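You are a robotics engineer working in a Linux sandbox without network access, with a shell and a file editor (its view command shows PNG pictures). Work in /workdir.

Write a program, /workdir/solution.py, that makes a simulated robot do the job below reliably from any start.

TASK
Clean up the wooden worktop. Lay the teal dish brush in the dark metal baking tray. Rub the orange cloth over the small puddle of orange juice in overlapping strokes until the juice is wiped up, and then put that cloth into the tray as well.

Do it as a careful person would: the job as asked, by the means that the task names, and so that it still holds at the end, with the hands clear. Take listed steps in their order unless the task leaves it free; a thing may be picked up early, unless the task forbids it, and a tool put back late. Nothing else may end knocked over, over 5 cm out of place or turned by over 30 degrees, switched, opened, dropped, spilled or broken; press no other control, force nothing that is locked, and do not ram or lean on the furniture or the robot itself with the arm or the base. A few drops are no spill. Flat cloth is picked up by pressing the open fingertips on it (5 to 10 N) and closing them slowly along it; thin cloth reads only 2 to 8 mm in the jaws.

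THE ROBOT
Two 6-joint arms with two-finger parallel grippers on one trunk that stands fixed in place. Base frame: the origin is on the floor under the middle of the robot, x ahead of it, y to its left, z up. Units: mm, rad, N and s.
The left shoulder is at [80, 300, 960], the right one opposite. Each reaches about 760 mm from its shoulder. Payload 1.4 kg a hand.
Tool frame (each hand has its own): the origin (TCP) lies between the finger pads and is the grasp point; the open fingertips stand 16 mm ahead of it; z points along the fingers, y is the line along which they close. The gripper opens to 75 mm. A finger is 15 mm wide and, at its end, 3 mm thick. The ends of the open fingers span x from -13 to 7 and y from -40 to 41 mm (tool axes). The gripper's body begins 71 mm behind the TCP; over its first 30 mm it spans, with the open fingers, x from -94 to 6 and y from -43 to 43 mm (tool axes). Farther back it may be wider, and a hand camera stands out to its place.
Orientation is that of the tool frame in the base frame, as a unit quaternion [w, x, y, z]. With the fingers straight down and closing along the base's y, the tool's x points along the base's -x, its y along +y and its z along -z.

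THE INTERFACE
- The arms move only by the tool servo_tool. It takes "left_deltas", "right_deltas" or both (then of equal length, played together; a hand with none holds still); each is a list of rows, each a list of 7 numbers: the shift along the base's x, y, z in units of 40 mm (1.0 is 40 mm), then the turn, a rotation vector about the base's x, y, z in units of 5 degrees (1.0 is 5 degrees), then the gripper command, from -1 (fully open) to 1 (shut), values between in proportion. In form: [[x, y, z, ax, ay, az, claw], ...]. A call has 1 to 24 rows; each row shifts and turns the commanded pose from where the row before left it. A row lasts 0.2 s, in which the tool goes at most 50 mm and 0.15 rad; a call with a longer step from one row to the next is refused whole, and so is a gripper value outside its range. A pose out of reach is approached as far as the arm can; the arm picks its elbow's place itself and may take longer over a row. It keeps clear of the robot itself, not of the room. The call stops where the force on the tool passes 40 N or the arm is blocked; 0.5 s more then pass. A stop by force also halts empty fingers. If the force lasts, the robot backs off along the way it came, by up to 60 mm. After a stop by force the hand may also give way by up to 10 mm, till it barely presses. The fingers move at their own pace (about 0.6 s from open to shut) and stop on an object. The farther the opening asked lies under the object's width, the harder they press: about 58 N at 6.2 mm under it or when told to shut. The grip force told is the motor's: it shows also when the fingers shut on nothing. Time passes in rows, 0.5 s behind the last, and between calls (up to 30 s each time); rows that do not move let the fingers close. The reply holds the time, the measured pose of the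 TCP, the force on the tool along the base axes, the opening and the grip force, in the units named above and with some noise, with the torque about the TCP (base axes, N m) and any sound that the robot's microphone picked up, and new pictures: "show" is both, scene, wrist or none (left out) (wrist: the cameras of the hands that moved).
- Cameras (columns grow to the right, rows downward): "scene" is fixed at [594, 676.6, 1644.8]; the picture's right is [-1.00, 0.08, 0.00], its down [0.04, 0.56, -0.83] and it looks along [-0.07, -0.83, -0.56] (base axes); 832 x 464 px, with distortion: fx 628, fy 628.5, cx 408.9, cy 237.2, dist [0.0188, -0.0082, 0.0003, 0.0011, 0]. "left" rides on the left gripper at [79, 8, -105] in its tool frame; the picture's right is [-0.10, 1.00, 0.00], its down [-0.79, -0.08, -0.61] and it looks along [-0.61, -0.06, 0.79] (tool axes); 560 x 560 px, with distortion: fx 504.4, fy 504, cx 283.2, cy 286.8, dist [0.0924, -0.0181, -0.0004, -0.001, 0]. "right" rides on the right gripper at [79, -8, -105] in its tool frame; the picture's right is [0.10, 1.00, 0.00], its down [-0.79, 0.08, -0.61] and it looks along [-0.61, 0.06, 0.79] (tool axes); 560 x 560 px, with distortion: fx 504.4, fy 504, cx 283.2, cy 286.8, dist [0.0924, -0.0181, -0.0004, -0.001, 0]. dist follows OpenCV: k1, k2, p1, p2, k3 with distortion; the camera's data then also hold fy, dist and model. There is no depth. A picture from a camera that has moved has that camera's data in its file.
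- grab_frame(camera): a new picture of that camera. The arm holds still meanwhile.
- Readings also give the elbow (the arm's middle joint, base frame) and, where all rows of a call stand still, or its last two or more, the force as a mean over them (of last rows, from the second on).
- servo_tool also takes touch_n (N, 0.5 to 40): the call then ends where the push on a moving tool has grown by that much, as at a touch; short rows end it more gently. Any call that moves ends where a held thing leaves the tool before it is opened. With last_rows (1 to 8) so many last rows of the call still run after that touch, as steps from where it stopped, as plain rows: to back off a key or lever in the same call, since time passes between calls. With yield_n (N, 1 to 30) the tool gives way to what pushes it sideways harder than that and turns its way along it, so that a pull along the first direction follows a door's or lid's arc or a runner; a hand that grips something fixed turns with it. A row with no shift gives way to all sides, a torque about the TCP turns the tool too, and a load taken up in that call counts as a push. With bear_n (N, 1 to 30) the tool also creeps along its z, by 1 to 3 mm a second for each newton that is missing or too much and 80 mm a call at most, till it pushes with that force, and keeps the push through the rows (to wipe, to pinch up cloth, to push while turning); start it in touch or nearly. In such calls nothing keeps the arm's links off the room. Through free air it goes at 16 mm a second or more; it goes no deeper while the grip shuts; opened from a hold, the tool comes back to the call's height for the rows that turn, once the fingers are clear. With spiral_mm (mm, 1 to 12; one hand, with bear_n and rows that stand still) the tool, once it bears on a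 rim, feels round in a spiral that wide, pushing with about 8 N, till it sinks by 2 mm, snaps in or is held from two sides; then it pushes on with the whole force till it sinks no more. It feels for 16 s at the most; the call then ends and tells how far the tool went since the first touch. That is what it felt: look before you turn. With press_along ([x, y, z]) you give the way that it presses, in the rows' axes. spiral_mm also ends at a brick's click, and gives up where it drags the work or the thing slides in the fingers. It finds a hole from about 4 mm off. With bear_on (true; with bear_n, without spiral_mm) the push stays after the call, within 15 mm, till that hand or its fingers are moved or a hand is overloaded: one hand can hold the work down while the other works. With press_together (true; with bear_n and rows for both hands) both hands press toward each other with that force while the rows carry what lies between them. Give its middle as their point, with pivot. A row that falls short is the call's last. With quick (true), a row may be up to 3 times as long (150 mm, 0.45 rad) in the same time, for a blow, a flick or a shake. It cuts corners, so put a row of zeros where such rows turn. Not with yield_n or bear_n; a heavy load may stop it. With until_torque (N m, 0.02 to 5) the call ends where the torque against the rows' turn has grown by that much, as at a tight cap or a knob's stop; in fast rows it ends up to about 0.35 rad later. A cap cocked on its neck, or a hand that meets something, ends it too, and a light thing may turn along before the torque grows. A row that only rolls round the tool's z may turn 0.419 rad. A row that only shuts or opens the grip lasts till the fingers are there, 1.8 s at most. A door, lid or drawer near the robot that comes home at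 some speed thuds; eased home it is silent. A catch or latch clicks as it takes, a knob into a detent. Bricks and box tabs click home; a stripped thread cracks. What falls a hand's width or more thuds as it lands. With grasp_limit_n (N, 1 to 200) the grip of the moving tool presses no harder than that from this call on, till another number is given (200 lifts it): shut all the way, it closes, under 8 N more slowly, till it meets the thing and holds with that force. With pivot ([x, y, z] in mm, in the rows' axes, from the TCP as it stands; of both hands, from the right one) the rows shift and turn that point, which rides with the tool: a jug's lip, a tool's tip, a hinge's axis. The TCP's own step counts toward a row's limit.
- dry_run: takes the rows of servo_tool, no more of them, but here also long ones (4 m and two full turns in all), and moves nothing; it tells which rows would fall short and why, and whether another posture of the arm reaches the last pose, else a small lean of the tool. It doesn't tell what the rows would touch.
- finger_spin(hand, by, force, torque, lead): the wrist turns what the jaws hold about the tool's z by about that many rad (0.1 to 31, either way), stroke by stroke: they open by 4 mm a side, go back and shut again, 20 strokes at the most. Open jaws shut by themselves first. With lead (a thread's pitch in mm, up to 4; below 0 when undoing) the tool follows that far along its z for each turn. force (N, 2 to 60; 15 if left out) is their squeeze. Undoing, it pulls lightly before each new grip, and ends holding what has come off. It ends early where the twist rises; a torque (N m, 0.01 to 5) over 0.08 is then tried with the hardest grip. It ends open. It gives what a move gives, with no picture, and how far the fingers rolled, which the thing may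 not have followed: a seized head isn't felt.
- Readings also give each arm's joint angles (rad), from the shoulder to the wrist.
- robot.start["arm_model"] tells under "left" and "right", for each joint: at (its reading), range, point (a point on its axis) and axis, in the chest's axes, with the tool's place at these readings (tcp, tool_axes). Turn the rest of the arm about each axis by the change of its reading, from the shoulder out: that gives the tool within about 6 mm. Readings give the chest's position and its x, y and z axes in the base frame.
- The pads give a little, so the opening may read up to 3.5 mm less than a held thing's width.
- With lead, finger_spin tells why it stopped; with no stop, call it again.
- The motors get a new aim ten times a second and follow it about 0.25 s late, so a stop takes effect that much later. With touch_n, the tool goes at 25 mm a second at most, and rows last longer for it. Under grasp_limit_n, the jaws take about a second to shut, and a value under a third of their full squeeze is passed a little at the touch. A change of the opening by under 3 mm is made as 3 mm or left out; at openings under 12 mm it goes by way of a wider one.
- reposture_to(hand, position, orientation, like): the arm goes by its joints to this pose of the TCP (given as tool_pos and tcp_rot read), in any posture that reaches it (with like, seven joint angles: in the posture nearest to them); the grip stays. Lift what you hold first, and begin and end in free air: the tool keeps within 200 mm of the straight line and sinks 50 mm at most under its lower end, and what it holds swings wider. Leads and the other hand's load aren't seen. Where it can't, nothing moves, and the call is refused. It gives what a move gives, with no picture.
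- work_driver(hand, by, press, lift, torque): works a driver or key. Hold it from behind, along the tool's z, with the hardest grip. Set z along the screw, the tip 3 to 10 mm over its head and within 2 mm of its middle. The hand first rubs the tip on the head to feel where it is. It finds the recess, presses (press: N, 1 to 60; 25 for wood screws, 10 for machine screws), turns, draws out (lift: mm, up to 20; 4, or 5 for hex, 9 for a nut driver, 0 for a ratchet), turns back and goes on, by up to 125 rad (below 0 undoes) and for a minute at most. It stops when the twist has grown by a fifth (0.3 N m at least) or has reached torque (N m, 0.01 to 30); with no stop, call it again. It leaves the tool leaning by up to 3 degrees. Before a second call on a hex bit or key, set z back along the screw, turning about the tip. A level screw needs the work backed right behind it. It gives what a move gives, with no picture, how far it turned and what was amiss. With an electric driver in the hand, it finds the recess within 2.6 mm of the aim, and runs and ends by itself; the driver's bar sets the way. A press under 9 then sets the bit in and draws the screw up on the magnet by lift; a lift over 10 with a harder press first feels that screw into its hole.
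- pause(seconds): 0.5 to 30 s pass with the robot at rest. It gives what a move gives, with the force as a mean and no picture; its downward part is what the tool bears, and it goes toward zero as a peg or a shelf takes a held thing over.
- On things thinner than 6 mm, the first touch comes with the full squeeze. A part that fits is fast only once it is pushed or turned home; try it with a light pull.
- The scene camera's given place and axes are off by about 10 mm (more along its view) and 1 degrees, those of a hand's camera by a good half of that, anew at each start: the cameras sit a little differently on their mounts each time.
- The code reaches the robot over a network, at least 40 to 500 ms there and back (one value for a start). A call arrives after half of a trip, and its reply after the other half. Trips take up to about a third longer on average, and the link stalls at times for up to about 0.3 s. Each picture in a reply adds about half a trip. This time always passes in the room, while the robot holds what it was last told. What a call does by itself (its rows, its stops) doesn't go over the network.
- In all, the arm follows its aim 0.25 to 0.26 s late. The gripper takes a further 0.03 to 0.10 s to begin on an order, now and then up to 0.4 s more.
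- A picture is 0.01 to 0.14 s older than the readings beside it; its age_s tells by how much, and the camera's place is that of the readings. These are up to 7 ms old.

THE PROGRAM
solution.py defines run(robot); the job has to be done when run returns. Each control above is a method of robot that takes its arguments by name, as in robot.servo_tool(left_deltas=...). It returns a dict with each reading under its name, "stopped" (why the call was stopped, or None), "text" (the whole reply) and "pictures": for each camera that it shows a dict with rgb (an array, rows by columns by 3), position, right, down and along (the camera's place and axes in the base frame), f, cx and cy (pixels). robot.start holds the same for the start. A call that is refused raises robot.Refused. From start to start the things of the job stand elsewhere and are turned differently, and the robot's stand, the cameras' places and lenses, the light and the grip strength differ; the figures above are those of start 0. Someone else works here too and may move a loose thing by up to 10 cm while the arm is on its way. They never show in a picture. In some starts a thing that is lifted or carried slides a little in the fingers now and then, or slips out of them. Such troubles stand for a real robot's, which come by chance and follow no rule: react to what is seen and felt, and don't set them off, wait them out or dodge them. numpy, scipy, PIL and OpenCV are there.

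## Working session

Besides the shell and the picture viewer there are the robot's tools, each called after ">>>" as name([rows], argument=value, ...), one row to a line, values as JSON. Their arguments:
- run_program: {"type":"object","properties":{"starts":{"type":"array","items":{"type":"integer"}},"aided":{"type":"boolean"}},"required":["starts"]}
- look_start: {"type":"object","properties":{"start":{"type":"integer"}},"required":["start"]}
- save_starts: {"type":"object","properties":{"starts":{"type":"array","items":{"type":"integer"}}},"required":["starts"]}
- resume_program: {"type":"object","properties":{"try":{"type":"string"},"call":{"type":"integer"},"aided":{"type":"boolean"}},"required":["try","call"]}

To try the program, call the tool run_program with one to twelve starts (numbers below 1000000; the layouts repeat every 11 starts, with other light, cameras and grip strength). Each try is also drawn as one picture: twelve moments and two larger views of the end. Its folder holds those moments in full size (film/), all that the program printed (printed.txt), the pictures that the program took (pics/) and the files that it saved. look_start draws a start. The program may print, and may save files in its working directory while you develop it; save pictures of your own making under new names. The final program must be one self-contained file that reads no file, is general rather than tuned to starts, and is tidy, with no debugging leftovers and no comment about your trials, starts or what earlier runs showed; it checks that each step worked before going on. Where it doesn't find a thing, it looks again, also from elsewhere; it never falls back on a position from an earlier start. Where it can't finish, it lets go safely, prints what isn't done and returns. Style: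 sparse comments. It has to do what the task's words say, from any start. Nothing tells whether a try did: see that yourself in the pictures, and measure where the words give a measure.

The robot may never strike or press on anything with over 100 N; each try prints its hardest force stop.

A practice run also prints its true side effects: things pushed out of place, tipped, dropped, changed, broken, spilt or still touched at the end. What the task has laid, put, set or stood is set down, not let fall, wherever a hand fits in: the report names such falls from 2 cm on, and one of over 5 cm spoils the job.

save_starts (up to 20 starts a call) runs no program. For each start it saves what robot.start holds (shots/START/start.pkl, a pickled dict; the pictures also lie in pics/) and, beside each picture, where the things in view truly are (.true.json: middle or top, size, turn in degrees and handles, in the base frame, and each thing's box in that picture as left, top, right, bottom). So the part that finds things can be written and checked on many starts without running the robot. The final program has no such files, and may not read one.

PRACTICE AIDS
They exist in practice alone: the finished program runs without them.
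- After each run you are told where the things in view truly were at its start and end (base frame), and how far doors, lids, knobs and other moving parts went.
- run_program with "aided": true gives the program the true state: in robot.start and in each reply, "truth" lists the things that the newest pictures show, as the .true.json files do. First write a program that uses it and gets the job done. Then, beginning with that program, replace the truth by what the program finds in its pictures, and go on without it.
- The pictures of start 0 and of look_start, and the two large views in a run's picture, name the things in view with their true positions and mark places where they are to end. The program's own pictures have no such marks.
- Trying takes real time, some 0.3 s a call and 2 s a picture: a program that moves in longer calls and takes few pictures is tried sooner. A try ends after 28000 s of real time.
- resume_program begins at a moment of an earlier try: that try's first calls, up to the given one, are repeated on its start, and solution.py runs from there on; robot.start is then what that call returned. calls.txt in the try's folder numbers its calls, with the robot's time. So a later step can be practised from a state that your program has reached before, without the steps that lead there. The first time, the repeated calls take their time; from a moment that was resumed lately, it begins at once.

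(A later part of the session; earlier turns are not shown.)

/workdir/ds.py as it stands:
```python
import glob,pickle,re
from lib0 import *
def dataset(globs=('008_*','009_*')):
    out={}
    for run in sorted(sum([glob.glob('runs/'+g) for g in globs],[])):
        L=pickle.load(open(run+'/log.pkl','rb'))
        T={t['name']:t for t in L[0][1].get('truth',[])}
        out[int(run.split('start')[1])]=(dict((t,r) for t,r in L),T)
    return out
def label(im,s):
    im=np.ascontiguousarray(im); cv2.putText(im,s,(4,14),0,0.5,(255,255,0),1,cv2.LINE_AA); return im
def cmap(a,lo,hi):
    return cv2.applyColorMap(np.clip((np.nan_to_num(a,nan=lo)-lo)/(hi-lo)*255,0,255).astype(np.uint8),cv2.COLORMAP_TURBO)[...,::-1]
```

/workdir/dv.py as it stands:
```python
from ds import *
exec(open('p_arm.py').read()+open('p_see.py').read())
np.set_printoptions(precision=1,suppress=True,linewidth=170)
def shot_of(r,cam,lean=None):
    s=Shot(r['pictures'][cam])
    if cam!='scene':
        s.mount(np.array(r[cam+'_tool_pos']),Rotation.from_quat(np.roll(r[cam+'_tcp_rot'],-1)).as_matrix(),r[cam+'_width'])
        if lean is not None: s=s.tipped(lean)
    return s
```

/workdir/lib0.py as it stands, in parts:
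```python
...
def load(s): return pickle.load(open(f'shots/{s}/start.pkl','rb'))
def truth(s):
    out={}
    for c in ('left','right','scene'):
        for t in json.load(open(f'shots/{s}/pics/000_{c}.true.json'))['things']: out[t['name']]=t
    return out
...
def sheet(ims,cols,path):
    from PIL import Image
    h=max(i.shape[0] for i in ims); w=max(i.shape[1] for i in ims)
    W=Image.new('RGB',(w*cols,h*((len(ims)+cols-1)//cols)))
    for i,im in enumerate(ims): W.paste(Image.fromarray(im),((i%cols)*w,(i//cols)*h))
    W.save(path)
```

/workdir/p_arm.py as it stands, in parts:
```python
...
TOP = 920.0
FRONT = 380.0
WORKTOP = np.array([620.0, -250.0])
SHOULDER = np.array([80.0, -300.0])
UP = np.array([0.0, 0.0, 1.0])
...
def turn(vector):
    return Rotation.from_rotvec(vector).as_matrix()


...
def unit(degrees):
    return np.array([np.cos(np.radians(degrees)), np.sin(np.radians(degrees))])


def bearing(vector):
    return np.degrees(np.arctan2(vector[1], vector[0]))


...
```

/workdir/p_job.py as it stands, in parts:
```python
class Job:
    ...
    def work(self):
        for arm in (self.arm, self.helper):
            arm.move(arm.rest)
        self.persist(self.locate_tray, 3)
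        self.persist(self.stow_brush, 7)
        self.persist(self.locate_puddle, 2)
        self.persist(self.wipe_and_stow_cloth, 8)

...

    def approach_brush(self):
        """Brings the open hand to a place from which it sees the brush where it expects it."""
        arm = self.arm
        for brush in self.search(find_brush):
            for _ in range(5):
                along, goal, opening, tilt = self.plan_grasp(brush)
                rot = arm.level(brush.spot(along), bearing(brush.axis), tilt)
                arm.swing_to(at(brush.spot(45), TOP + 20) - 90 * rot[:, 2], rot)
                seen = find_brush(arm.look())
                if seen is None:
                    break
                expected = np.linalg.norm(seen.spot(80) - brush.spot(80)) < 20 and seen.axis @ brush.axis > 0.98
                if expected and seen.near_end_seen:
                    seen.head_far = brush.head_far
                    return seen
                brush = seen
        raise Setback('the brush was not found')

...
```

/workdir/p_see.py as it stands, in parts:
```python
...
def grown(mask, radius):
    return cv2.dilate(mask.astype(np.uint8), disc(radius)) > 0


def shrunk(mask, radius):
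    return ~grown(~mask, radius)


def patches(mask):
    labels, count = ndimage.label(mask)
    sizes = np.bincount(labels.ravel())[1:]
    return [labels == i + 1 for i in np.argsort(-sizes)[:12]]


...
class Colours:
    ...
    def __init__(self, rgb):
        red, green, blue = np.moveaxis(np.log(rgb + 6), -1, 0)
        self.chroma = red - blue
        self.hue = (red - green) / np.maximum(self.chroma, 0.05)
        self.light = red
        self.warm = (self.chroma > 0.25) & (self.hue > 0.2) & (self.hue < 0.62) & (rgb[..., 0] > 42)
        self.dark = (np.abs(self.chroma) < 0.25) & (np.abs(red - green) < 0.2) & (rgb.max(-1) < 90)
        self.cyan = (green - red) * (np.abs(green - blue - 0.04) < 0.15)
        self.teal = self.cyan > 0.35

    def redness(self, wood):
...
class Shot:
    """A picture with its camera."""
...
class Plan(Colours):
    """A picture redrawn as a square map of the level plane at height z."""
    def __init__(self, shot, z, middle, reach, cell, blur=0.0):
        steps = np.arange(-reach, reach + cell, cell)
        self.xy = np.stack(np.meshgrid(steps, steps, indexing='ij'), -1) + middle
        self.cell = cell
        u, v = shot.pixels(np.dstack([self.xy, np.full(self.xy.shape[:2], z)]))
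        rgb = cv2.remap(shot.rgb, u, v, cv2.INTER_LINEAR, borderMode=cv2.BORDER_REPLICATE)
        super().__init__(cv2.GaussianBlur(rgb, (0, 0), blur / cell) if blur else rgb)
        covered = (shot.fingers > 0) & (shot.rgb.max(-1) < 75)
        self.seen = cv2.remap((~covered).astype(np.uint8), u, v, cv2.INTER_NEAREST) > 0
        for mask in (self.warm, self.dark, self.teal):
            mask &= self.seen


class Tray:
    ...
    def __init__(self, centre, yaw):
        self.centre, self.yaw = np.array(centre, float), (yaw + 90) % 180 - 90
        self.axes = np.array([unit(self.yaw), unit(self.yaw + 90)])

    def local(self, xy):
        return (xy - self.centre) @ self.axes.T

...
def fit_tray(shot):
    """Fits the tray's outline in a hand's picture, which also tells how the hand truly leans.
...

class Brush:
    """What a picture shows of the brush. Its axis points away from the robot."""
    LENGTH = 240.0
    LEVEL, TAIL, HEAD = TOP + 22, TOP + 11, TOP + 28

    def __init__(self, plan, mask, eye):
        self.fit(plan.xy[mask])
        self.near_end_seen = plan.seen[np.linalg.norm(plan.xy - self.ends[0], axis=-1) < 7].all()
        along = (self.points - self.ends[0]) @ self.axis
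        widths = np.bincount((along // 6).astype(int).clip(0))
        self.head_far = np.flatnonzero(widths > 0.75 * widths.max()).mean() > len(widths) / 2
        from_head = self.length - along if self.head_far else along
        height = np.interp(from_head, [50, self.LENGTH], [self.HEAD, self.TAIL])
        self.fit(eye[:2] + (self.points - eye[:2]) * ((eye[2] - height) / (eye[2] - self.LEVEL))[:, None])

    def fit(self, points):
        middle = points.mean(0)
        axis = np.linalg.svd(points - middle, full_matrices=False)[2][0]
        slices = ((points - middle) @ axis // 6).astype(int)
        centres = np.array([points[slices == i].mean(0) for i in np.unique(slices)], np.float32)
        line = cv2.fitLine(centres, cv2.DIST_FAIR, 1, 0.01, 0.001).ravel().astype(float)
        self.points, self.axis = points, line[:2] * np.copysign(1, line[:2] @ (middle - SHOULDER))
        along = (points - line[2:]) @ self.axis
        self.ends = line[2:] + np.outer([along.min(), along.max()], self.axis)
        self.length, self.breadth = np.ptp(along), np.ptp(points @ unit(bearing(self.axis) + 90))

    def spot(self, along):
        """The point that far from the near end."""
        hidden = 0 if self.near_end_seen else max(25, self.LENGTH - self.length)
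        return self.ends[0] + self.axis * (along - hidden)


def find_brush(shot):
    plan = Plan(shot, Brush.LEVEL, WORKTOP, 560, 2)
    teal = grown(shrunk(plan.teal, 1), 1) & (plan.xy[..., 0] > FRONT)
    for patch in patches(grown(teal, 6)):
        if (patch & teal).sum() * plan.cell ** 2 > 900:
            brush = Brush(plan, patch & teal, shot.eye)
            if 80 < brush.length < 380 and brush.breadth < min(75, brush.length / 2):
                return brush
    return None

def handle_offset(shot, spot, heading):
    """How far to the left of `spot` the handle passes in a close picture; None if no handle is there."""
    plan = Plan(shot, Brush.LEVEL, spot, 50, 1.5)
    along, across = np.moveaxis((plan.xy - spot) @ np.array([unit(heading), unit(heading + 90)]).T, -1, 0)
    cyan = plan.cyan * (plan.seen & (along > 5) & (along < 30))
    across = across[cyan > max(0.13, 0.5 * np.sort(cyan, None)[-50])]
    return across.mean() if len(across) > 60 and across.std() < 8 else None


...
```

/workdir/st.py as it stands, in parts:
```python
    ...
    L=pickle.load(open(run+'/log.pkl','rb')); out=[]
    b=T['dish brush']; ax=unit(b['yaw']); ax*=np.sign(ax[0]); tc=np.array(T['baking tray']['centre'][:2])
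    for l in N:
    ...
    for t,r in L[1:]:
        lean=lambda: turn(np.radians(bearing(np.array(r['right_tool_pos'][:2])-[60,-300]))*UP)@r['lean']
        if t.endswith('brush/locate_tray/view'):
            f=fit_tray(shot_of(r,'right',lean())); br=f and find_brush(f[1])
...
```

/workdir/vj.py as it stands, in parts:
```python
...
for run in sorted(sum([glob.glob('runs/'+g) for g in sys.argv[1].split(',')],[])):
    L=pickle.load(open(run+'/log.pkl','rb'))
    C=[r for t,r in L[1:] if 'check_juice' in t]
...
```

View /workdir/pics/a.png

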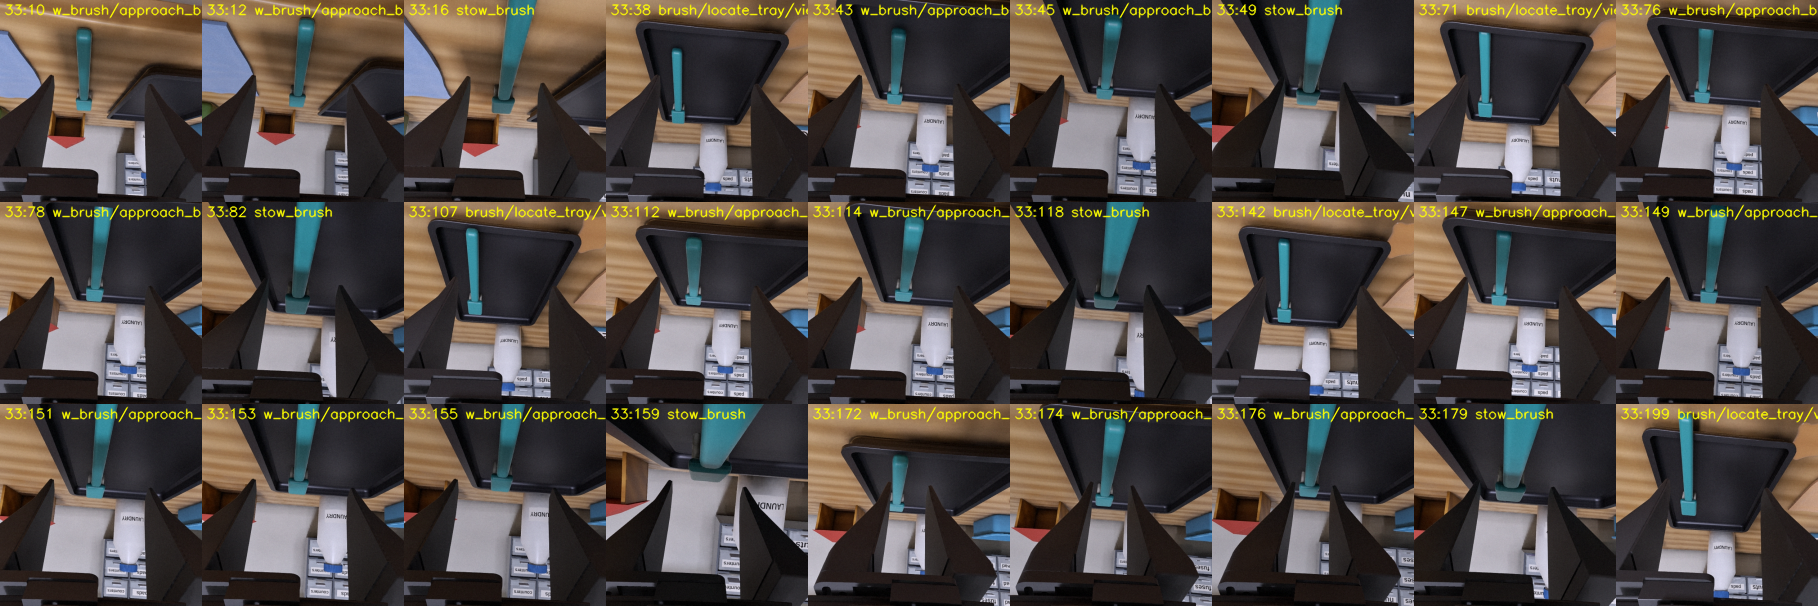

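```bash
cd /workdir && cat > t39.py <<'E'
from dv import *
import glob,sys
# per-run colour scatter of non-warm pixels in the right camera's brush pictures
ims=[]
for run in sorted(glob.glob('runs/01[34]_*')):
    L=pickle.load(open(run+'/log.pkl','rb')); H=np.zeros((160,130))
    for t,r in L[1:]:
        if 'right' in r['pictures'] and 'brush' in t:
            c=np.log(Shot(r['pictures']['right']).rgb[:400]+6); a=(c[...,1]-c[...,0]).ravel(); b=(c[...,1]-c[...,2]).ravel()
            H+=np.histogram2d(a,b,bins=(160,130),range=((-0.2,1.4),(-0.7,0.6)))[0]
    im=cv2.applyColorMap(np.clip(np.log1p(H)*36,0,255).astype(np.uint8),cv2.COLORMAP_INFERNO)[::-1,:,::-1].copy()
    cv2.rectangle(im,(59,0),(89,105),(0,255,0),1); im[140,:]=90; im[:,70]=90
    cv2.putText(im,run.split('start')[1],(2,12),0,0.4,(255,255,255),1); ims.append(im)
sheet(ims,10,'pics/a.png')
E
python3 t39.py
```

```text
(no output)
```

View /workdir/pics/a.png

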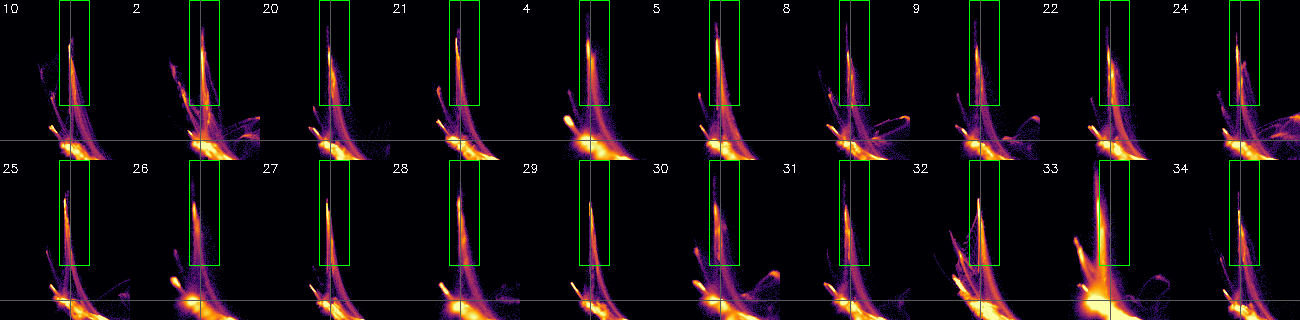

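```bash
cd /workdir && cp p_see.py p_see_old.py && python3 - <<'E'
def sub(s,a,b):
    assert s.count(a)==1,a
    return s.replace(a,b)
s=open('p_see.py').read()
s=sub(s,"""        self.cyan = (green - red) * (np.abs(green - blue - 0.04) < 0.15)
        self.teal = self.cyan > 0.35
""","""        self.pale = (np.abs(self.chroma - 0.1) < 0.22) & (np.abs(red - green) < 0.15) & (rgb.min(-1) > 95)
        self.cyan = (green - red) * (green - blue > -0.07 - 0.2 * (green - red)) * (green - blue < 0.2)
        self.teal = self.cyan > 0.3
""")
s=sub(s,"for mask in (self.warm, self.dark, self.teal):","for mask in (self.warm, self.dark, self.pale, self.teal):")
a=s.index("class Brush:"); b=s.index("def handle_offset")
s=s[:a]+'''class Brush:
    """What a picture shows of the brush. Its axis points away from the robot."""
    LENGTH = 240.0
    LEVEL, TAIL, HEAD = TOP + 22, TOP + 9, TOP + 24

    def __init__(self, plan, teal, piece, eye):
        self.fit(plan.xy[piece])
        along, across = np.moveaxis((plan.xy - self.ends[0]) @ frame(bearing(self.axis)).T, -1, 0)
        in_line = (np.abs(across) < 25) & (along > self.length - 1.2 * self.LENGTH) & (along < 1.2 * self.LENGTH)
        mask = piece | (teal & in_line)
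        self.fit(plan.xy[mask])
        if np.sort(self.widths)[-2] < 1.45 * np.median(self.widths):  # upturned bristles hide the head
            bristles = in_line & (along > self.length - self.LENGTH) & (along < self.LENGTH) & plan.pale
            mask = mask | (bristles & ndimage.binary_propagation(mask, mask=grown(mask | bristles, 3)))
            self.fit(plan.xy[mask])
        self.near_end_seen = plan.seen[np.linalg.norm(plan.xy - self.ends[0], axis=-1) < 7].all()
        self.head_far = np.flatnonzero(self.widths > 0.75 * self.widths.max()).mean() > len(self.widths) / 2
        from_head = (self.points - self.ends[int(self.head_far)]) @ self.axis
        height = np.interp(np.abs(from_head), [50, self.LENGTH], [self.HEAD, self.TAIL])
        self.fit(eye[:2] + (self.points - eye[:2]) * ((eye[2] - height) / (eye[2] - self.LEVEL))[:, None])

    def fit(self, points):
        middle = points.mean(0)
        axis = np.linalg.svd(points - middle, full_matrices=False)[2][0]
        axis *= np.copysign(1, axis @ (middle - SHOULDER))
        slices = ((points - middle) @ axis // 6).astype(int)
        numbers, self.widths = np.unique(slices, return_counts=True)
        centres = np.array([points[slices == i].mean(0) for i in numbers], np.float32)
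        line = cv2.fitLine(centres, cv2.DIST_FAIR, 1, 0.01, 0.001).ravel().astype(float)
        self.points, self.axis = points, line[:2] * np.copysign(1, line[:2] @ axis)
        along, across = frame(bearing(self.axis)) @ (points - line[2:]).T
        self.ends = line[2:] + np.outer([along.min(), along.max()], self.axis)
        self.length, self.breadth = np.ptp(along), np.ptp(across)

    def spot(self, along):
        """The point that far from the near end."""
        hidden = 0 if self.near_end_seen else max(25, self.LENGTH - self.length)
        return self.ends[0] + self.axis * (along - hidden)


def find_brush(shot):
    plan = Plan(shot, Brush.LEVEL, WORKTOP, 560, 2)
    teal = grown(shrunk(plan.teal, 1), 1) & (plan.xy[..., 0] > FRONT)
    for patch in patches(grown(teal, 6)):
        if (patch & teal).sum() * plan.cell ** 2 > 900:
            brush = Brush(plan, teal, patch & teal, shot.eye)
            if 80 < brush.length < 380 and brush.breadth < min(75, brush.length / 2):
                return brush
    return None


'''+s[b:]
s=sub(s,"np.array([unit(heading), unit(heading + 90)]).T","frame(heading).T")
s=sub(s,"self.axes = np.array([unit(self.yaw), unit(self.yaw + 90)])","self.axes = frame(self.yaw)")
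open('p_see.py','w').write(s)
s=open('p_arm.py').read()
s=sub(s,"def bearing(vector):",'''def frame(degrees):
    return np.array([unit(degrees), unit(degrees + 90)])


def bearing(vector):''')
open('p_arm.py','w').write(s)
E
cat > tb.py <<'E'
from dv import *
import glob,sys
np.set_printoptions(precision=0)
# brush estimates in pictures taken before it was first touched, and in the tray views
for run in sorted(sum([glob.glob('runs/'+g) for g in sys.argv[1].split(',')],[])):
    n=int(run.split('start')[1]); T=truth(n%11); b=T['dish brush']; ax=unit(b['yaw']); far=ax[0]>0; ax*=np.sign(ax[0])
    L=pickle.load(open(run+'/log.pkl','rb')); out=[]; touched=False
    for t,r in L[1:]:
        if t=='stow_brush': touched=True
        lean=turn(np.radians(bearing(np.array(r['right_tool_pos'][:2])-[60,-300]))*UP)@r['lean']; cam=list(r['pictures'])[0]
        if 'approach_brush' in t and not touched:
            B=find_brush(shot_of(r,cam,lean))
            if B is None: out.append(cam[0]+' NONE'); continue
            d=B.spot(120)-b['centre'][:2]; out.append('%s %d,%d a%d L%d%s%s'%(cam[0],d@ax,d@[-ax[1],ax[0]],bearing(B.axis)-bearing(ax),B.length,'' if B.near_end_seen else ' cut','' if B.head_far==far else ' HEAD'))
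        if t.endswith('brush/locate_tray/view'):
            f=fit_tray(shot_of(r,'right',lean)); B=f and find_brush(f[1])
            out.append('| %s L%d%s%s'%(f[0].local(B.spot(120)),B.length,'' if B.near_end_seen else ' cut','' if B.head_far==far else ' HEAD') if B else '| NONE')
    print(run[5:].replace('start',''),'far' if far else 'near','; '.join(out).replace('.',''))
E
python3 tb.py '013_*,014_*'
```

```text
013_10 near s 27,49 a0 L225; r -11,-9 a0 L232 cut; r 1,-6 a0 L246; | [ 10 -58] L252
013_2 near s 10,-3 a1 L237; r 3,0 a0 L231; | [ 20 -57] L262; | [ 13 -54] L262
013_20 far s -19,0 a0 L239; r -10,0 a-2 L262; | [  3 -51] L269
013_21 near s 18,-10 a1 L232; r -12,1 a0 L141 cut; r 2,1 a0 L236; | [ 12 -45] L256
013_4 far s 55,-12 a-2 L182; r 4,3 a0 L201 cut; r -32,3 a0 L258 cut; r -7,4 a0 L263; r -6,5 a0 L259; | [  5 -47] L266
013_5 near s 9,-9 a7 L229 HEAD; r 29,-9 a2 L179 cut; r 8,-8 a2 L279; | [-23 -49] L278
013_8 far s -10,-10 a0 L236; r -1,3 a-3 L265; | [  5 -66] L272
013_9 far s -10,-6 a-1 L236; r -2,0 a-2 L295; | [  2 -56] L270
014_22 far s 1,0 a0 L242; r -35,-7 a0 L274 cut; r -10,-7 a0 L278; r -10,-5 a0 L272; | [  3 -58] L269
014_24 near s 20,-2 a0 L240; r -7,7 a0 L220; r -10,10 a0 L217; | [ 23 -47] L262
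014_25 near s 6,4 a0 L237; r 9,-2 a0 L244; | [  7 -51] L250
014_26 far s -10,3 a-2 L239; r 0,2 a0 L245; | [ 12 -47] L264
014_27 near s -22,0 a0 L231; r 19,-10 a2 L276; r 14,-6 a2 L275; | [ -5 -53] L254
014_28 near s 150,14 a-2 L83; r -10,2 a-1 L237 cut; s 5,12 a0 L231; r 14,2 a0 L257; r 13,2 a0 L255; | [  1 -46] L251
014_29 near s 12,-2 a0 L235; r 5,-11 a-2 L261; | [ -5 -62] L253
014_30 far s 8,-9 a0 L244; r -33,0 a-3 L239 cut; r -14,-2 a-3 L241; | [ 19 -65] L270
014_31 far s -10,-24 a0 L234; r -11,-4 a-1 L269; r -12,-2 a-1 L268; | [  5 -59] L267
014_32 near s 7,-19 a0 L237; r -5,8 a0 L238; r -4,9 a0 L236; | [-100  -45] L251 cut
014_33 far s -18,18 a0 L232; r -1,-4 a-1 L268; r -3,-4 a0 L264; | [ 10 -60] L267; | [-20 -54] L261; | [-24 -53] L246; | [-19 -52] L272; | [-59 -52] L247
014_34 far s 2,7 a0 L242; r -24,-5 a0 L254 cut; r -3,-6 a0 L262; r -3,-5 a0 L258; | [  7 -59] L266
```

```bash
cd /workdir && ls && cat mk.sh && cat p_arm.py
```

```text
__pycache__
base.py
ds.py
dv.py
fake.py
fitk.py
kin.py
lib0.py
mk.sh
n.sh
p_arm.py
p_dev.py
p_exp.py
p_exp_full.py
p_job.py
p_see.py
p_see_old.py
pics
runs
shots
solution.py
st.py
start0
t1.py
t10.py
t11.py
t12.py
t2.py
t3.py
t30.py
t31.py
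t32.py
t33.py
t34.py
t35.py
t36.py
t37.py
t38.py
t39.py
t4.py
t5.py
t6.py
t7.py
t8.py
t9.py
tb.py
v.py
v2.py
v3.py
vj.py
#!/bin/sh
# mk.sh [dev [extra.py]]: builds solution.py from its parts
cat p_arm.py p_see.py p_job.py > solution.py
if [ "$1" = dev ]; then cat p_dev.py $2 >> solution.py; fi
python3 -m py_compile solution.py && rm -rf __pycache__/solution*
import contextlib
import copy
import itertools

import cv2
import numpy as np
from scipy import ndimage
from scipy.optimize import least_squares, lsq_linear
from scipy.spatial.transform import Rotation

TOP = 920.0
FRONT = 380.0
WORKTOP = np.array([620.0, -250.0])
SHOULDER = np.array([80.0, -300.0])
UP = np.array([0.0, 0.0, 1.0])
STIFFNESS = np.array([150.0, 150.0, 150.0, 15.0, 15.0, 15.0])


class GiveUp(Exception):
    """The job can't be finished."""


class Setback(Exception):
    """A step went wrong and has to begin anew."""


def turn(vector):
    return Rotation.from_rotvec(vector).as_matrix()


def turn_between(start, end):
    return Rotation.from_matrix(end @ start.T).as_rotvec()


def tool_rot(heading, tilt):
    """Jaws level, fingers leaning `tilt` degrees from straight down toward `heading`."""
    return turn(np.radians(heading) * UP) @ turn([0, -np.radians(tilt), 0]) @ np.diag([-1.0, 1.0, -1.0])


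def at(xy, z):
    return np.array([xy[0], xy[1], z], float)


def unit(degrees):
    return np.array([np.cos(np.radians(degrees)), np.sin(np.radians(degrees))])


def frame(degrees):
    return np.array([unit(degrees), unit(degrees + 90)])


def bearing(vector):
    return np.degrees(np.arctan2(vector[1], vector[0]))


class Chain:
    """Kinematics of one arm."""

    def __init__(self, start, hand):
        model = start['arm_model'][hand]
        origin, axes = np.array(start['chest position']), np.array(start['chest axes']).T
        self.live = [i for i, (lo, hi) in enumerate(model['range']) if hi > lo]
        self.rest = np.array(model['at'])[self.live]
        self.lo, self.hi = (np.array(model['range'])[self.live] + [0.06, -0.06]).T
        self.lo[2] = 0.65  # the elbow stays a little bent
        self.point = np.array(model['point'])[self.live] @ axes.T + origin
        axis = np.array(model['axis'])[self.live] @ axes.T
        self.axis = axis / np.linalg.norm(axis, axis=1)[:, None]
        self.tcp = axes @ model['tcp'] + origin
        self.tool = axes @ Rotation.from_matrix(np.array(model['tool_axes']).T).as_matrix()

    def forward(self, q):
        rot, shift, points, axes = np.eye(3), np.zeros(3), [], []
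        for p, a, joint in zip(self.point, self.axis, turn(self.axis * (q - self.rest)[:, None])):
            points.append(rot @ p + shift)
            axes.append(rot @ a)
            shift = shift + rot @ (p - joint @ p)
            rot = rot @ joint
        return rot @ self.tcp + shift, rot @ self.tool, np.array(points), np.array(axes)

    def solve(self, pos, rot, q):
        """Joints for the nearest reachable pose (the lean gives way first), and the miss."""
        q = np.clip(q, self.lo, self.hi)
        for _ in range(40):
            p, r, points, axes = self.forward(q)
            error = np.r_[pos - p, 40 * turn_between(r, rot)]
            jac = np.vstack([np.hstack([np.cross(axes, p - points), 40 * axes]).T, 3 * np.eye(6)])
            room = np.clip([self.lo - q, self.hi - q], -0.3, 0.3)
            step = lsq_linear(jac, np.r_[error, np.zeros(6)], room, method='bvls').x
            q = np.clip(q + step, self.lo, self.hi)
            if np.abs(step).max() < 1e-4:
                break
        return q, np.linalg.norm(error)


class Arm:
    """One arm. It is soft, so the commanded pose is tracked apart from the measured one."""

    def __init__(self, robot, hand):
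        self.robot, self.hand, self.state = robot, hand, robot.start
        self.chain = Chain(robot.start, hand)
        self.base = self.chain.point[0, :2]
        self.opening = 75.0
        self.lean = np.zeros(3)  # how the hand truly leans against its reading, at heading 0
        self.sync()
        shot = robot.start['pictures'][hand]
        self.lens = self.rot.T @ (shot['position'] - self.pos)
        self.gaze = self.rot.T @ (shot['along'] - 0.33 * shot['down']) / np.hypot(1, 0.33)
        self.rest = at(self.pos - [25, 0, 0], TOP + 120), tool_rot(0, 20)

    @property
    def pos(self):
        return np.array(self.state[self.hand + '_tool_pos'])

    @property
    def rot(self):
        return Rotation.from_quat(np.roll(self.state[self.hand + '_tcp_rot'], -1)).as_matrix()

    @property
    def width(self):
        return self.state[self.hand + '_width']

    @property
    def joints(self):
        return np.array(self.state[self.hand + '_joint angles'])[self.chain.live]

    @property
    def holding(self):
        return self.opening == 0 and self.width > 1.5

    def sync(self):
        self.aim, self.aim_rot = self.pos, self.rot

    def heading(self, point):
        return bearing(point[:2] - self.base)

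    def seed(self, point):
        swivel = self.chain.axis[0, 2] * np.radians(self.heading(point))
        return np.array([swivel, 0.5, 1.1, 1.0, np.pi / 2, 0.0])

    def reaches(self, pos, rot):
        return self.chain.solve(pos, rot, self.seed(pos))[1] < 0.3

    def least_tilt(self, *places):
        """The most upright hand that reaches these (position, heading) pairs and keeps its camera off the top."""
        for tilt in range(26, 45, 2):
            if all(self.reaches(pos, tool_rot(heading, tilt)) for pos, heading in places):
                return tilt
        return None

    def level(self, pos, heading, tilt):
        """Like tool_rot, but with the jaws truly level."""
        ahead = at(unit(heading), 0)
        lean = turn(np.radians(self.heading(pos)) * UP) @ self.lean
        return turn(-(lean @ ahead) * ahead) @ tool_rot(heading, tilt)

    def look(self):
        shot = Shot(self.robot.grab_frame(camera=self.hand)['pictures'][self.hand])
        shot.mount(self.pos, self.rot, self.width)
        return shot.tipped(turn(np.radians(self.heading(self.pos)) * UP) @ self.lean)

    def learn_lean(self, shot):
        self.lean = turn(-np.radians(self.heading(self.pos)) * UP) @ shot.lean

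    def play(self, rows):
        for i in range(0, len(rows), 24):
            part = {self.hand + '_deltas': [[float(v) for v in row] for row in rows[i:i + 24]]}
            self.state = self.robot.servo_tool(show='none', **part)
            if self.state['stopped'] or 'out of reach' in self.state['text']:
                self.sync()
                raise Setback(self.state['stopped'] or 'a pose was out of reach')

    def row(self, shift=(0, 0, 0), twist=(0, 0, 0)):
        return [*np.divide(shift, 40), *np.degrees(twist) / 5, 1 - self.opening / 37.5]

    def follow(self, joint_path):
        rows = []
        for q in joint_path:
            pos, rot = self.chain.forward(q)[:2]
            shift, twist = pos - self.aim, turn_between(self.aim_rot, rot)
            n = int(max(np.linalg.norm(shift) / 48, np.linalg.norm(twist) / 0.145)) + 1
            rows += [self.row(shift / n, twist / n)] * n
            self.aim, self.aim_rot = pos, rot
        self.play(rows)

    def swing(self, goal):
        """Joint by joint, for large turns in free air."""
        q = self.chain.solve(self.aim, self.aim_rot, self.joints)[0]
        n = int(np.abs((goal - q) / [0.07, 0.07, 0.1, 0.12, 0.12, 0.13]).max()) + 1
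        self.follow(np.linspace(q, goal, n + 1)[1:])

    def swing_to(self, pos, rot):
        self.swing(self.chain.solve(pos, rot, self.seed(pos))[0])

    def move(self, *poses, step=30.0):
        """Straight lines through (position, rotation) pairs."""
        q, path, last, last_rot = self.joints, [], self.aim, self.aim_rot
        for pos, rot in poses:
            twist = turn_between(last_rot, rot)
            n = int(max(np.linalg.norm(pos - last) / step, np.linalg.norm(twist) / 0.12)) + 1
            for t in np.arange(1, n + 1) / n:
                q = self.chain.solve(last + t * (pos - last), turn(t * twist) @ last_rot, q)[0]
                path.append(q)
            last, last_rot = pos, rot
        self.follow(path)

    def settle(self, pos, rot, step=15.0):
        """Moves there, then makes up once for what friction held back."""
        self.move((pos, rot), step=step)
        if np.linalg.norm(pos - self.pos) > 4:
            self.move((pos + np.clip(0.6 * (pos - self.pos), -10, 10), rot))

    def grip(self, *openings):
        rows = []
        for self.opening in openings:
            rows.append(self.row())
        self.play(rows + [self.row()])

    def pushing(self, pos, rot, force):
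        """The command that holds the tool at this pose while it exerts this force."""
        q = self.chain.solve(pos, rot, self.joints)[0]
        p, _, points, axes = self.chain.forward(q)
        return self.chain.forward(q + np.cross(axes, p - points) @ force / 1000 / STIFFNESS)[:2]

    def touch_down(self, xy, rot):
        """Lowers the tool with a light push until even a firmer one no longer moves it. Gives that place."""
        place, stalls = at(xy, self.pos[2]), 0
        while place[2] > TOP - 5:
            self.move(self.pushing(place, rot, -(4 + 3 * stalls) * UP), step=7)
            stalls = stalls + 1 if place[2] - self.pos[2] < 3 else 0
            place[2] = min(place[2], self.pos[2])
            if stalls == 2:
                return place
        raise Setback('no surface was felt')

    def view(self, target, distance, across=None):
        """Swings to a view of the target in the part of the picture that the fingers leave free.

        `across` is the bearing that the picture's width should take.
        """
        easy = self.seed(target)
        across = self.heading(target) + 90 if across is None else across

        def cost(q):
            pos, rot = self.chain.forward(q)[:2]
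            gaze, lens = rot @ self.gaze, pos + rot @ self.lens
            return np.r_[(lens + distance * gaze - target) / 4, 4 * gaze[:2], max(0, TOP + 85 - pos[2]) / 4,
                         8 * rot[:2, 1] @ unit(across + 90), (q - easy) * [0, 0.5, 0.5, 0.5, 2, 2]]

        self.swing(least_squares(cost, easy, bounds=(self.chain.lo, self.chain.hi), xtol=1e-3).x)
        return self.look()
```

```bash
cd /workdir && cat p_see.py
```

```text
def disc(radius):
    return cv2.getStructuringElement(cv2.MORPH_ELLIPSE, (2 * int(radius) + 1,) * 2)


def grown(mask, radius):
    return cv2.dilate(mask.astype(np.uint8), disc(radius)) > 0


def shrunk(mask, radius):
    return ~grown(~mask, radius)


def patches(mask):
    labels, count = ndimage.label(mask)
    sizes = np.bincount(labels.ravel())[1:]
    return [labels == i + 1 for i in np.argsort(-sizes)[:12]]


def summed(values, kernel):
    return cv2.filter2D(values.astype(np.float32), -1, kernel.astype(np.float32), borderType=cv2.BORDER_CONSTANT)


class Colours:
    """Sorts pixels by colour. Wood, cloth and juice are all warm; the last two are a little redder."""

    def __init__(self, rgb):
        red, green, blue = np.moveaxis(np.log(rgb + 6), -1, 0)
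        self.chroma = red - blue
        self.hue = (red - green) / np.maximum(self.chroma, 0.05)
        self.light = red
        self.warm = (self.chroma > 0.25) & (self.hue > 0.2) & (self.hue < 0.62) & (rgb[..., 0] > 42)
        self.dark = (np.abs(self.chroma) < 0.25) & (np.abs(red - green) < 0.2) & (rgb.max(-1) < 90)
        self.pale = (np.abs(self.chroma - 0.1) < 0.22) & (np.abs(red - green) < 0.15) & (rgb.min(-1) > 95)
        self.cyan = (green - red) * (green - blue > -0.07 - 0.2 * (green - red)) * (green - blue < 0.2)
        self.teal = self.cyan > 0.3

    def redness(self, wood):
        return (self.hue - np.percentile(self.hue[wood], 35)) * self.chroma


class Shot:
    """A picture with its camera."""

    def __init__(self, data):
        self.rgb = cv2.GaussianBlur(data['rgb'].astype(np.float32), (0, 0), 1)
        self.eye = np.array(data['position'], float)
        self.axes = np.array([data['right'], data['down'], data['along']], float)
        self.matrix = np.array([[data['f'], 0, data['cx']], [0, data['fy'], data['cy']], [0, 0, 1]], float)
        self.dist = np.array(data['dist'], float)
        self.fingers = np.zeros(self.rgb.shape[:2], np.uint8)
        self.pivot, self.lean = None, np.zeros(3)

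    def mount(self, pos, rot, width):
        """Makes it a hand's picture: marks where the gripper may show."""
        self.pivot = pos
        outline = np.array([(10, -8, 26), (10, 8, 26), (0, -10, -70), (12, 35, -45), (0, 45, -70)]) + [0, width / 2, 0]
        for side in (-1, 1):
            seen = (pos + outline * [1, side, 1] @ rot.T - self.eye) @ self.axes.T @ self.matrix.T
            cv2.fillConvexPoly(self.fingers, cv2.convexHull((seen[:, :2] / seen[:, 2:]).astype(np.int32)), 1)
        self.fingers[int(0.76 * len(self.fingers)):] = 1

    def tipped(self, lean, rise=0.0):
        """The same picture, its camera turned about the tool by the rotation vector `lean`."""
        shot = copy.copy(self)
        shot.eye = self.pivot + turn(lean) @ (self.eye - self.pivot) + rise * UP
        shot.axes, shot.lean = self.axes @ turn(lean).T, self.lean + lean
        return shot

    def rays(self, pixels):
        flat = cv2.undistortPoints(pixels.astype(np.float32)[:, None], self.matrix, self.dist)[:, 0]
        return np.c_[flat, np.ones(len(flat))] @ self.axes

    def pixels(self, points):
        x, y, z = np.moveaxis((points - self.eye) @ self.axes.T, -1, 0)
        x, y = x / np.maximum(z, 1), y / np.maximum(z, 1)
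        r2 = x * x + y * y
        k1, k2, p1, p2, k3 = self.dist
        bulge = 1 + r2 * (k1 + r2 * (k2 + r2 * k3))
        u = (x * bulge + 2 * p1 * x * y + p2 * (r2 + 2 * x * x)) * self.matrix[0, 0] + self.matrix[0, 2]
        v = (y * bulge + 2 * p2 * x * y + p1 * (r2 + 2 * y * y)) * self.matrix[1, 1] + self.matrix[1, 2]
        return [np.where((z > 1) & (r2 < 1.5), c, -99).astype(np.float32) for c in (u, v)]


class Plan(Colours):
    """A picture redrawn as a square map of the level plane at height z."""

    def __init__(self, shot, z, middle, reach, cell, blur=0.0):
        steps = np.arange(-reach, reach + cell, cell)
        self.xy = np.stack(np.meshgrid(steps, steps, indexing='ij'), -1) + middle
        self.cell = cell
        u, v = shot.pixels(np.dstack([self.xy, np.full(self.xy.shape[:2], z)]))
        rgb = cv2.remap(shot.rgb, u, v, cv2.INTER_LINEAR, borderMode=cv2.BORDER_REPLICATE)
        super().__init__(cv2.GaussianBlur(rgb, (0, 0), blur / cell) if blur else rgb)
        covered = (shot.fingers > 0) & (shot.rgb.max(-1) < 75)
        self.seen = cv2.remap((~covered).astype(np.uint8), u, v, cv2.INTER_NEAREST) > 0
        for mask in (self.warm, self.dark, self.pale, self.teal):
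            mask &= self.seen


class Tray:
    HALF = np.array([158.0, 108.0])
    RIM = TOP + 20

    def __init__(self, centre, yaw):
        self.centre, self.yaw = np.array(centre, float), (yaw + 90) % 180 - 90
        self.axes = frame(self.yaw)

    def local(self, xy):
        return (xy - self.centre) @ self.axes.T

    def world(self, local):
        return self.centre + local @ self.axes

    def beyond(self, xy):
        """How far points lie outside the rim's outer edge; negative inside."""
        over = np.abs(self.local(xy)) - self.HALF + 18
        return np.linalg.norm(np.maximum(over, 0), axis=-1) + np.minimum(over.max(-1), 0) - 18


def match_tray(shot):
    """The best place for a dark rectangle with wood around it."""
    plan = Plan(shot, Tray.RIM - 5, WORKTOP, 600, 6)
    steps = np.arange(-222, 223, 6)
    grid = np.stack(np.meshgrid(steps, steps, indexing='ij'), -1)
    inner = plan.dark - 2.0 * plan.warm
    outer = plan.warm - (0.5 if shot.pivot is None else 1.5) * plan.dark
    best = 0.5, None
    for yaw in range(-90, 90, 6):
        gap = Tray((0, 0), yaw).beyond(grid)
        inside, ring = (gap < -3) * np.where(gap > -30, 1.0, 0.2), (gap > 6) & (gap < 30)
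        score = summed(inner, inside / inside.sum()) + summed(outer, ring / ring.sum())
        score[np.abs(plan.xy[..., 0] - FRONT - 300) > 200] = 0
        if score.max() > best[0]:
            best = score.max(), Tray(plan.xy.reshape(-1, 2)[score.argmax()], yaw)
    return best[1]


def fit_tray(shot):
    """Fits the tray's outline in a hand's picture, which also tells how the hand truly leans.

    Gives the tray and the shot with its camera put right, or None.
    """
    colours = Colours(shot.rgb)
    dark = grown(shrunk(colours.dark, 2), 2)
    edge = dark & ~shrunk(dark, 1) & grown(colours.chroma > 0.35, 3) & (shot.fingers == 0)
    if edge.sum() < 300:
        return None
    rays = shot.rays(np.argwhere(edge)[::3, ::-1])

    def righted(x):
        return shot.tipped(np.radians([x[3], x[4], 0]), x[5])

    def gaps(x, rays):
        tray, eye, rays = Tray(x[:2], x[2]), righted(x).eye, rays @ turn(np.radians([x[3], x[4], 0])).T
        far = (eye[2] - np.array([[Tray.RIM], [TOP]])) / np.maximum(-rays[:, 2], 0.05)
        rim, foot = eye[:2] + far[..., None] * rays[:, :2]
        return np.minimum(tray.beyond(rim), tray.beyond(foot) + 13) * shot.matrix[0, 0] / far[0]

    def cost(x, rays, scale):
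        return np.r_[30 * np.arctan(gaps(x, rays) / scale) / len(rays) ** 0.5, x[3:] / [3, 3, 8]]

    best = 100, None
    for nod in (0, -4, 4):
        x = np.r_[0, 0, 0, nod * unit(bearing(shot.axes[2]) + 90), 0]
        guess = match_tray(righted(x))
        if guess is None:
            continue
        x[:3] = *guess.centre, guess.yaw
        for scale in (30, 10, 3):
            near = rays[np.abs(gaps(x, rays)) < 3 * scale]
            if len(near) > 20:
                x = least_squares(cost, x, args=(near, scale), x_scale=[5, 5, 1, 1, 1, 3], ftol=1e-4).x
        support = np.exp(-(gaps(x, rays) / 3) ** 2).sum()
        if support > best[0]:
            best = support, (Tray(x[:2], x[2]), righted(x))
    return best[1]


class Brush:
    """What a picture shows of the brush. Its axis points away from the robot."""
    LENGTH = 240.0
    LEVEL, TAIL, HEAD = TOP + 22, TOP + 9, TOP + 24

    def __init__(self, plan, teal, piece, eye):
        self.fit(plan.xy[piece])
        along, across = np.moveaxis((plan.xy - self.ends[0]) @ frame(bearing(self.axis)).T, -1, 0)
        in_line = (np.abs(across) < 25) & (along > self.length - 1.2 * self.LENGTH) & (along < 1.2 * self.LENGTH)
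        mask = piece | (teal & in_line)
        self.fit(plan.xy[mask])
        if np.sort(self.widths)[-2] < 1.45 * np.median(self.widths):  # upturned bristles hide the head
            bristles = in_line & (along > self.length - self.LENGTH) & (along < self.LENGTH) & plan.pale
            mask = mask | (bristles & ndimage.binary_propagation(mask, mask=grown(mask | bristles, 3)))
            self.fit(plan.xy[mask])
        self.near_end_seen = plan.seen[np.linalg.norm(plan.xy - self.ends[0], axis=-1) < 7].all()
        self.head_far = np.flatnonzero(self.widths > 0.75 * self.widths.max()).mean() > len(self.widths) / 2
        from_head = (self.points - self.ends[int(self.head_far)]) @ self.axis
        height = np.interp(np.abs(from_head), [50, self.LENGTH], [self.HEAD, self.TAIL])
        self.fit(eye[:2] + (self.points - eye[:2]) * ((eye[2] - height) / (eye[2] - self.LEVEL))[:, None])

    def fit(self, points):
        middle = points.mean(0)
        axis = np.linalg.svd(points - middle, full_matrices=False)[2][0]
        axis *= np.copysign(1, axis @ (middle - SHOULDER))
        slices = ((points - middle) @ axis // 6).astype(int)
        numbers, self.widths = np.unique(slices, return_counts=True)
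        centres = np.array([points[slices == i].mean(0) for i in numbers], np.float32)
        line = cv2.fitLine(centres, cv2.DIST_FAIR, 1, 0.01, 0.001).ravel().astype(float)
        self.points, self.axis = points, line[:2] * np.copysign(1, line[:2] @ axis)
        along, across = frame(bearing(self.axis)) @ (points - line[2:]).T
        self.ends = line[2:] + np.outer([along.min(), along.max()], self.axis)
        self.length, self.breadth = np.ptp(along), np.ptp(across)

    def spot(self, along):
        """The point that far from the near end."""
        hidden = 0 if self.near_end_seen else max(25, self.LENGTH - self.length)
        return self.ends[0] + self.axis * (along - hidden)


def find_brush(shot):
    plan = Plan(shot, Brush.LEVEL, WORKTOP, 560, 2)
    teal = grown(shrunk(plan.teal, 1), 1) & (plan.xy[..., 0] > FRONT)
    for patch in patches(grown(teal, 6)):
        if (patch & teal).sum() * plan.cell ** 2 > 900:
            brush = Brush(plan, teal, patch & teal, shot.eye)
            if 80 < brush.length < 380 and brush.breadth < min(75, brush.length / 2):
                return brush
    return None


def handle_offset(shot, spot, heading):
    """How far to the left of `spot` the handle passes in a close picture; None if no handle is there."""
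    plan = Plan(shot, Brush.LEVEL, spot, 50, 1.5)
    along, across = np.moveaxis((plan.xy - spot) @ frame(heading).T, -1, 0)
    cyan = plan.cyan * (plan.seen & (along > 5) & (along < 30))
    across = across[cyan > max(0.13, 0.5 * np.sort(cyan, None)[-50])]
    return across.mean() if len(across) > 60 and across.std() < 8 else None


def match_cloth(shot):
    """The middle of a cloth-sized patch that is redder and lighter than the wood around it."""
    plan = Plan(shot, TOP + 4, WORKTOP, 600, 4)
    warm = shrunk(plan.warm & (plan.xy[..., 0] > FRONT), 2)
    if warm.sum() < 1000:
        return None
    warm &= np.abs(plan.hue - np.median(plan.hue[warm])) < 0.1
    look = plan.redness(warm) + 0.08 * plan.light
    look = np.clip(look - np.median(look[warm]), -0.02, 0.04) * warm
    radius = np.hypot(*np.mgrid[-45:46, -45:46]) * plan.cell
    inside, ring = radius < 100, (radius > 120) & (radius < 180)
    shares = [summed(warm, kernel / kernel.sum()) for kernel in (inside, ring)]
    means = [summed(look, kernel / kernel.sum()) / (share + 1e-3) for kernel, share in zip((inside, ring), shares)]
    score = (means[0] - np.maximum(means[1], 0)) * np.clip(2 * shares[0] - 0.8, 0, 1) * np.clip(3 * shares[1], 0, 1)
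    return plan.xy.reshape(-1, 2)[score.argmax()] if score.max() > 0.008 else None


def find_pinch(shot, near, wood, tray):
    """Points inside the cloth, nearest to the arm, from deep to shallow. `wood` is the wood's hue."""
    plan = Plan(shot, TOP + 4, near, 220, 2, blur=3)
    warm = shrunk(plan.warm, 2)
    if not warm.any():
        return []
    look = (plan.hue - wood) * plan.chroma + 0.03 * (plan.light - np.median(plan.light[warm]))
    cloth = warm & ((look > 0.016) | (tray.beyond(plan.xy) < -6))
    cloth = grown(shrunk(grown(cloth, 2), 8), 6)
    distance = np.linalg.norm(plan.xy - near, axis=-1)
    pieces = [patch for patch in patches(cloth) if patch.sum() * plan.cell ** 2 > 4000]
    if not pieces:
        return []
    cloth = ndimage.binary_fill_holes(min(pieces, key=lambda patch: distance[patch].min()))
    depth = ndimage.distance_transform_edt(cloth) * plan.cell
    inners = [plan.xy[depth >= share * min(46, 0.8 * depth.max())] for share in (1, 0.75, 0.5)]
    return [inner[np.linalg.norm(inner - SHOULDER, axis=1).argmin()] for inner in inners]


def wet_rims(shot, near, reach):
    """Marks thin pale, reddish lines: the rims of puddles and drops. Also gives where wood shows."""
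    plan = Plan(shot, TOP + 1, near, reach, 1.25)
    warm = shrunk(plan.warm, 2)
    if warm.sum() < 500:
        return plan, np.zeros_like(warm), warm
    look = (plan.redness(warm) - 0.2 * plan.chroma) * warm
    fine, wide = (ndimage.gaussian_filter(look, s) / (ndimage.gaussian_filter(1.0 * warm, s) + 1e-4) for s in (1.2, 3.2))
    ridge = (fine - wide) * warm
    noise = 1.5 * np.median(np.abs(ridge[warm]))
    labels, _ = ndimage.label(ridge > max(0.005, 2 * noise), np.ones((3, 3)))
    fringe = 0.006 * ~shrunk(warm, 8)  # the edge of a shadow looks much like a faint rim
    weight = np.bincount(labels.ravel(), (ridge - fringe).ravel())
    return plan, (labels > 0) & (weight[labels] > max(0.15, 60 * noise)), warm


def find_puddle(shot, near, closed=0.85):
    """The middle and the radius of a wet rim of puddle size, of which at least that share shows."""
    plan, rims, warm = wet_rims(shot, near, 180)
    beside = grown(rims, 4) & warm
    radius = np.hypot(*np.mgrid[-40:41, -40:41]) * plan.cell
    best = closed, None
    for size in range(18, 48, 3):
        ring, core = np.abs(radius - size) < 1.5, radius < size - 12
        share = summed(warm, ring / ring.sum())
        score = summed(beside, ring / ring.sum()) / np.maximum(share, 0.7) - summed(beside | ~warm, core / core.sum())
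        if score.max() > best[0]:
            centre = plan.xy.reshape(-1, 2)[score.argmax()]
            best = score.max(), plan.xy[rims & (np.linalg.norm(plan.xy - centre, axis=-1) < size + 11)]
    outline = best[1]
    return None if outline is None else ((outline.max(0) + outline.min(0)) / 2, np.ptp(outline, axis=0).max() / 2)


def find_drops(shot, near, reach):
    """Points of the wet rims within reach of `near`; None if the wood there doesn't show."""
    plan, rims, warm = wet_rims(shot, near, reach + 60)
    distance = np.linalg.norm(plan.xy - near, axis=-1)
    if warm[distance < 25].mean() < 0.6:
        return None
    drops = [plan.xy[patch] for patch in patches(grown(rims, 1)) if np.median(distance[patch]) < reach]
    return np.concatenate(drops + [np.zeros((0, 2))])


def cloth_on_rim(shot, tray):
    """How many mm of the tray's rim are covered by cloth."""
    plan = Plan(shot, Tray.RIM + 2, tray.centre, 210, 2)
    gap = tray.beyond(plan.xy)
    return (plan.warm & (gap > -9) & (gap < -5)).sum() * plan.cell ** 2 / 4


def cloth_in_tray(shot, tray):
    """The middle of the cloth that lies within the tray's rim, or None."""
    plan = Plan(shot, TOP + 10, tray.centre, 210, 2)
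    cloth = plan.warm & (tray.beyond(plan.xy) < -20)
    return plan.xy[cloth].mean(0) if cloth.sum() * plan.cell ** 2 > 4000 else None
```

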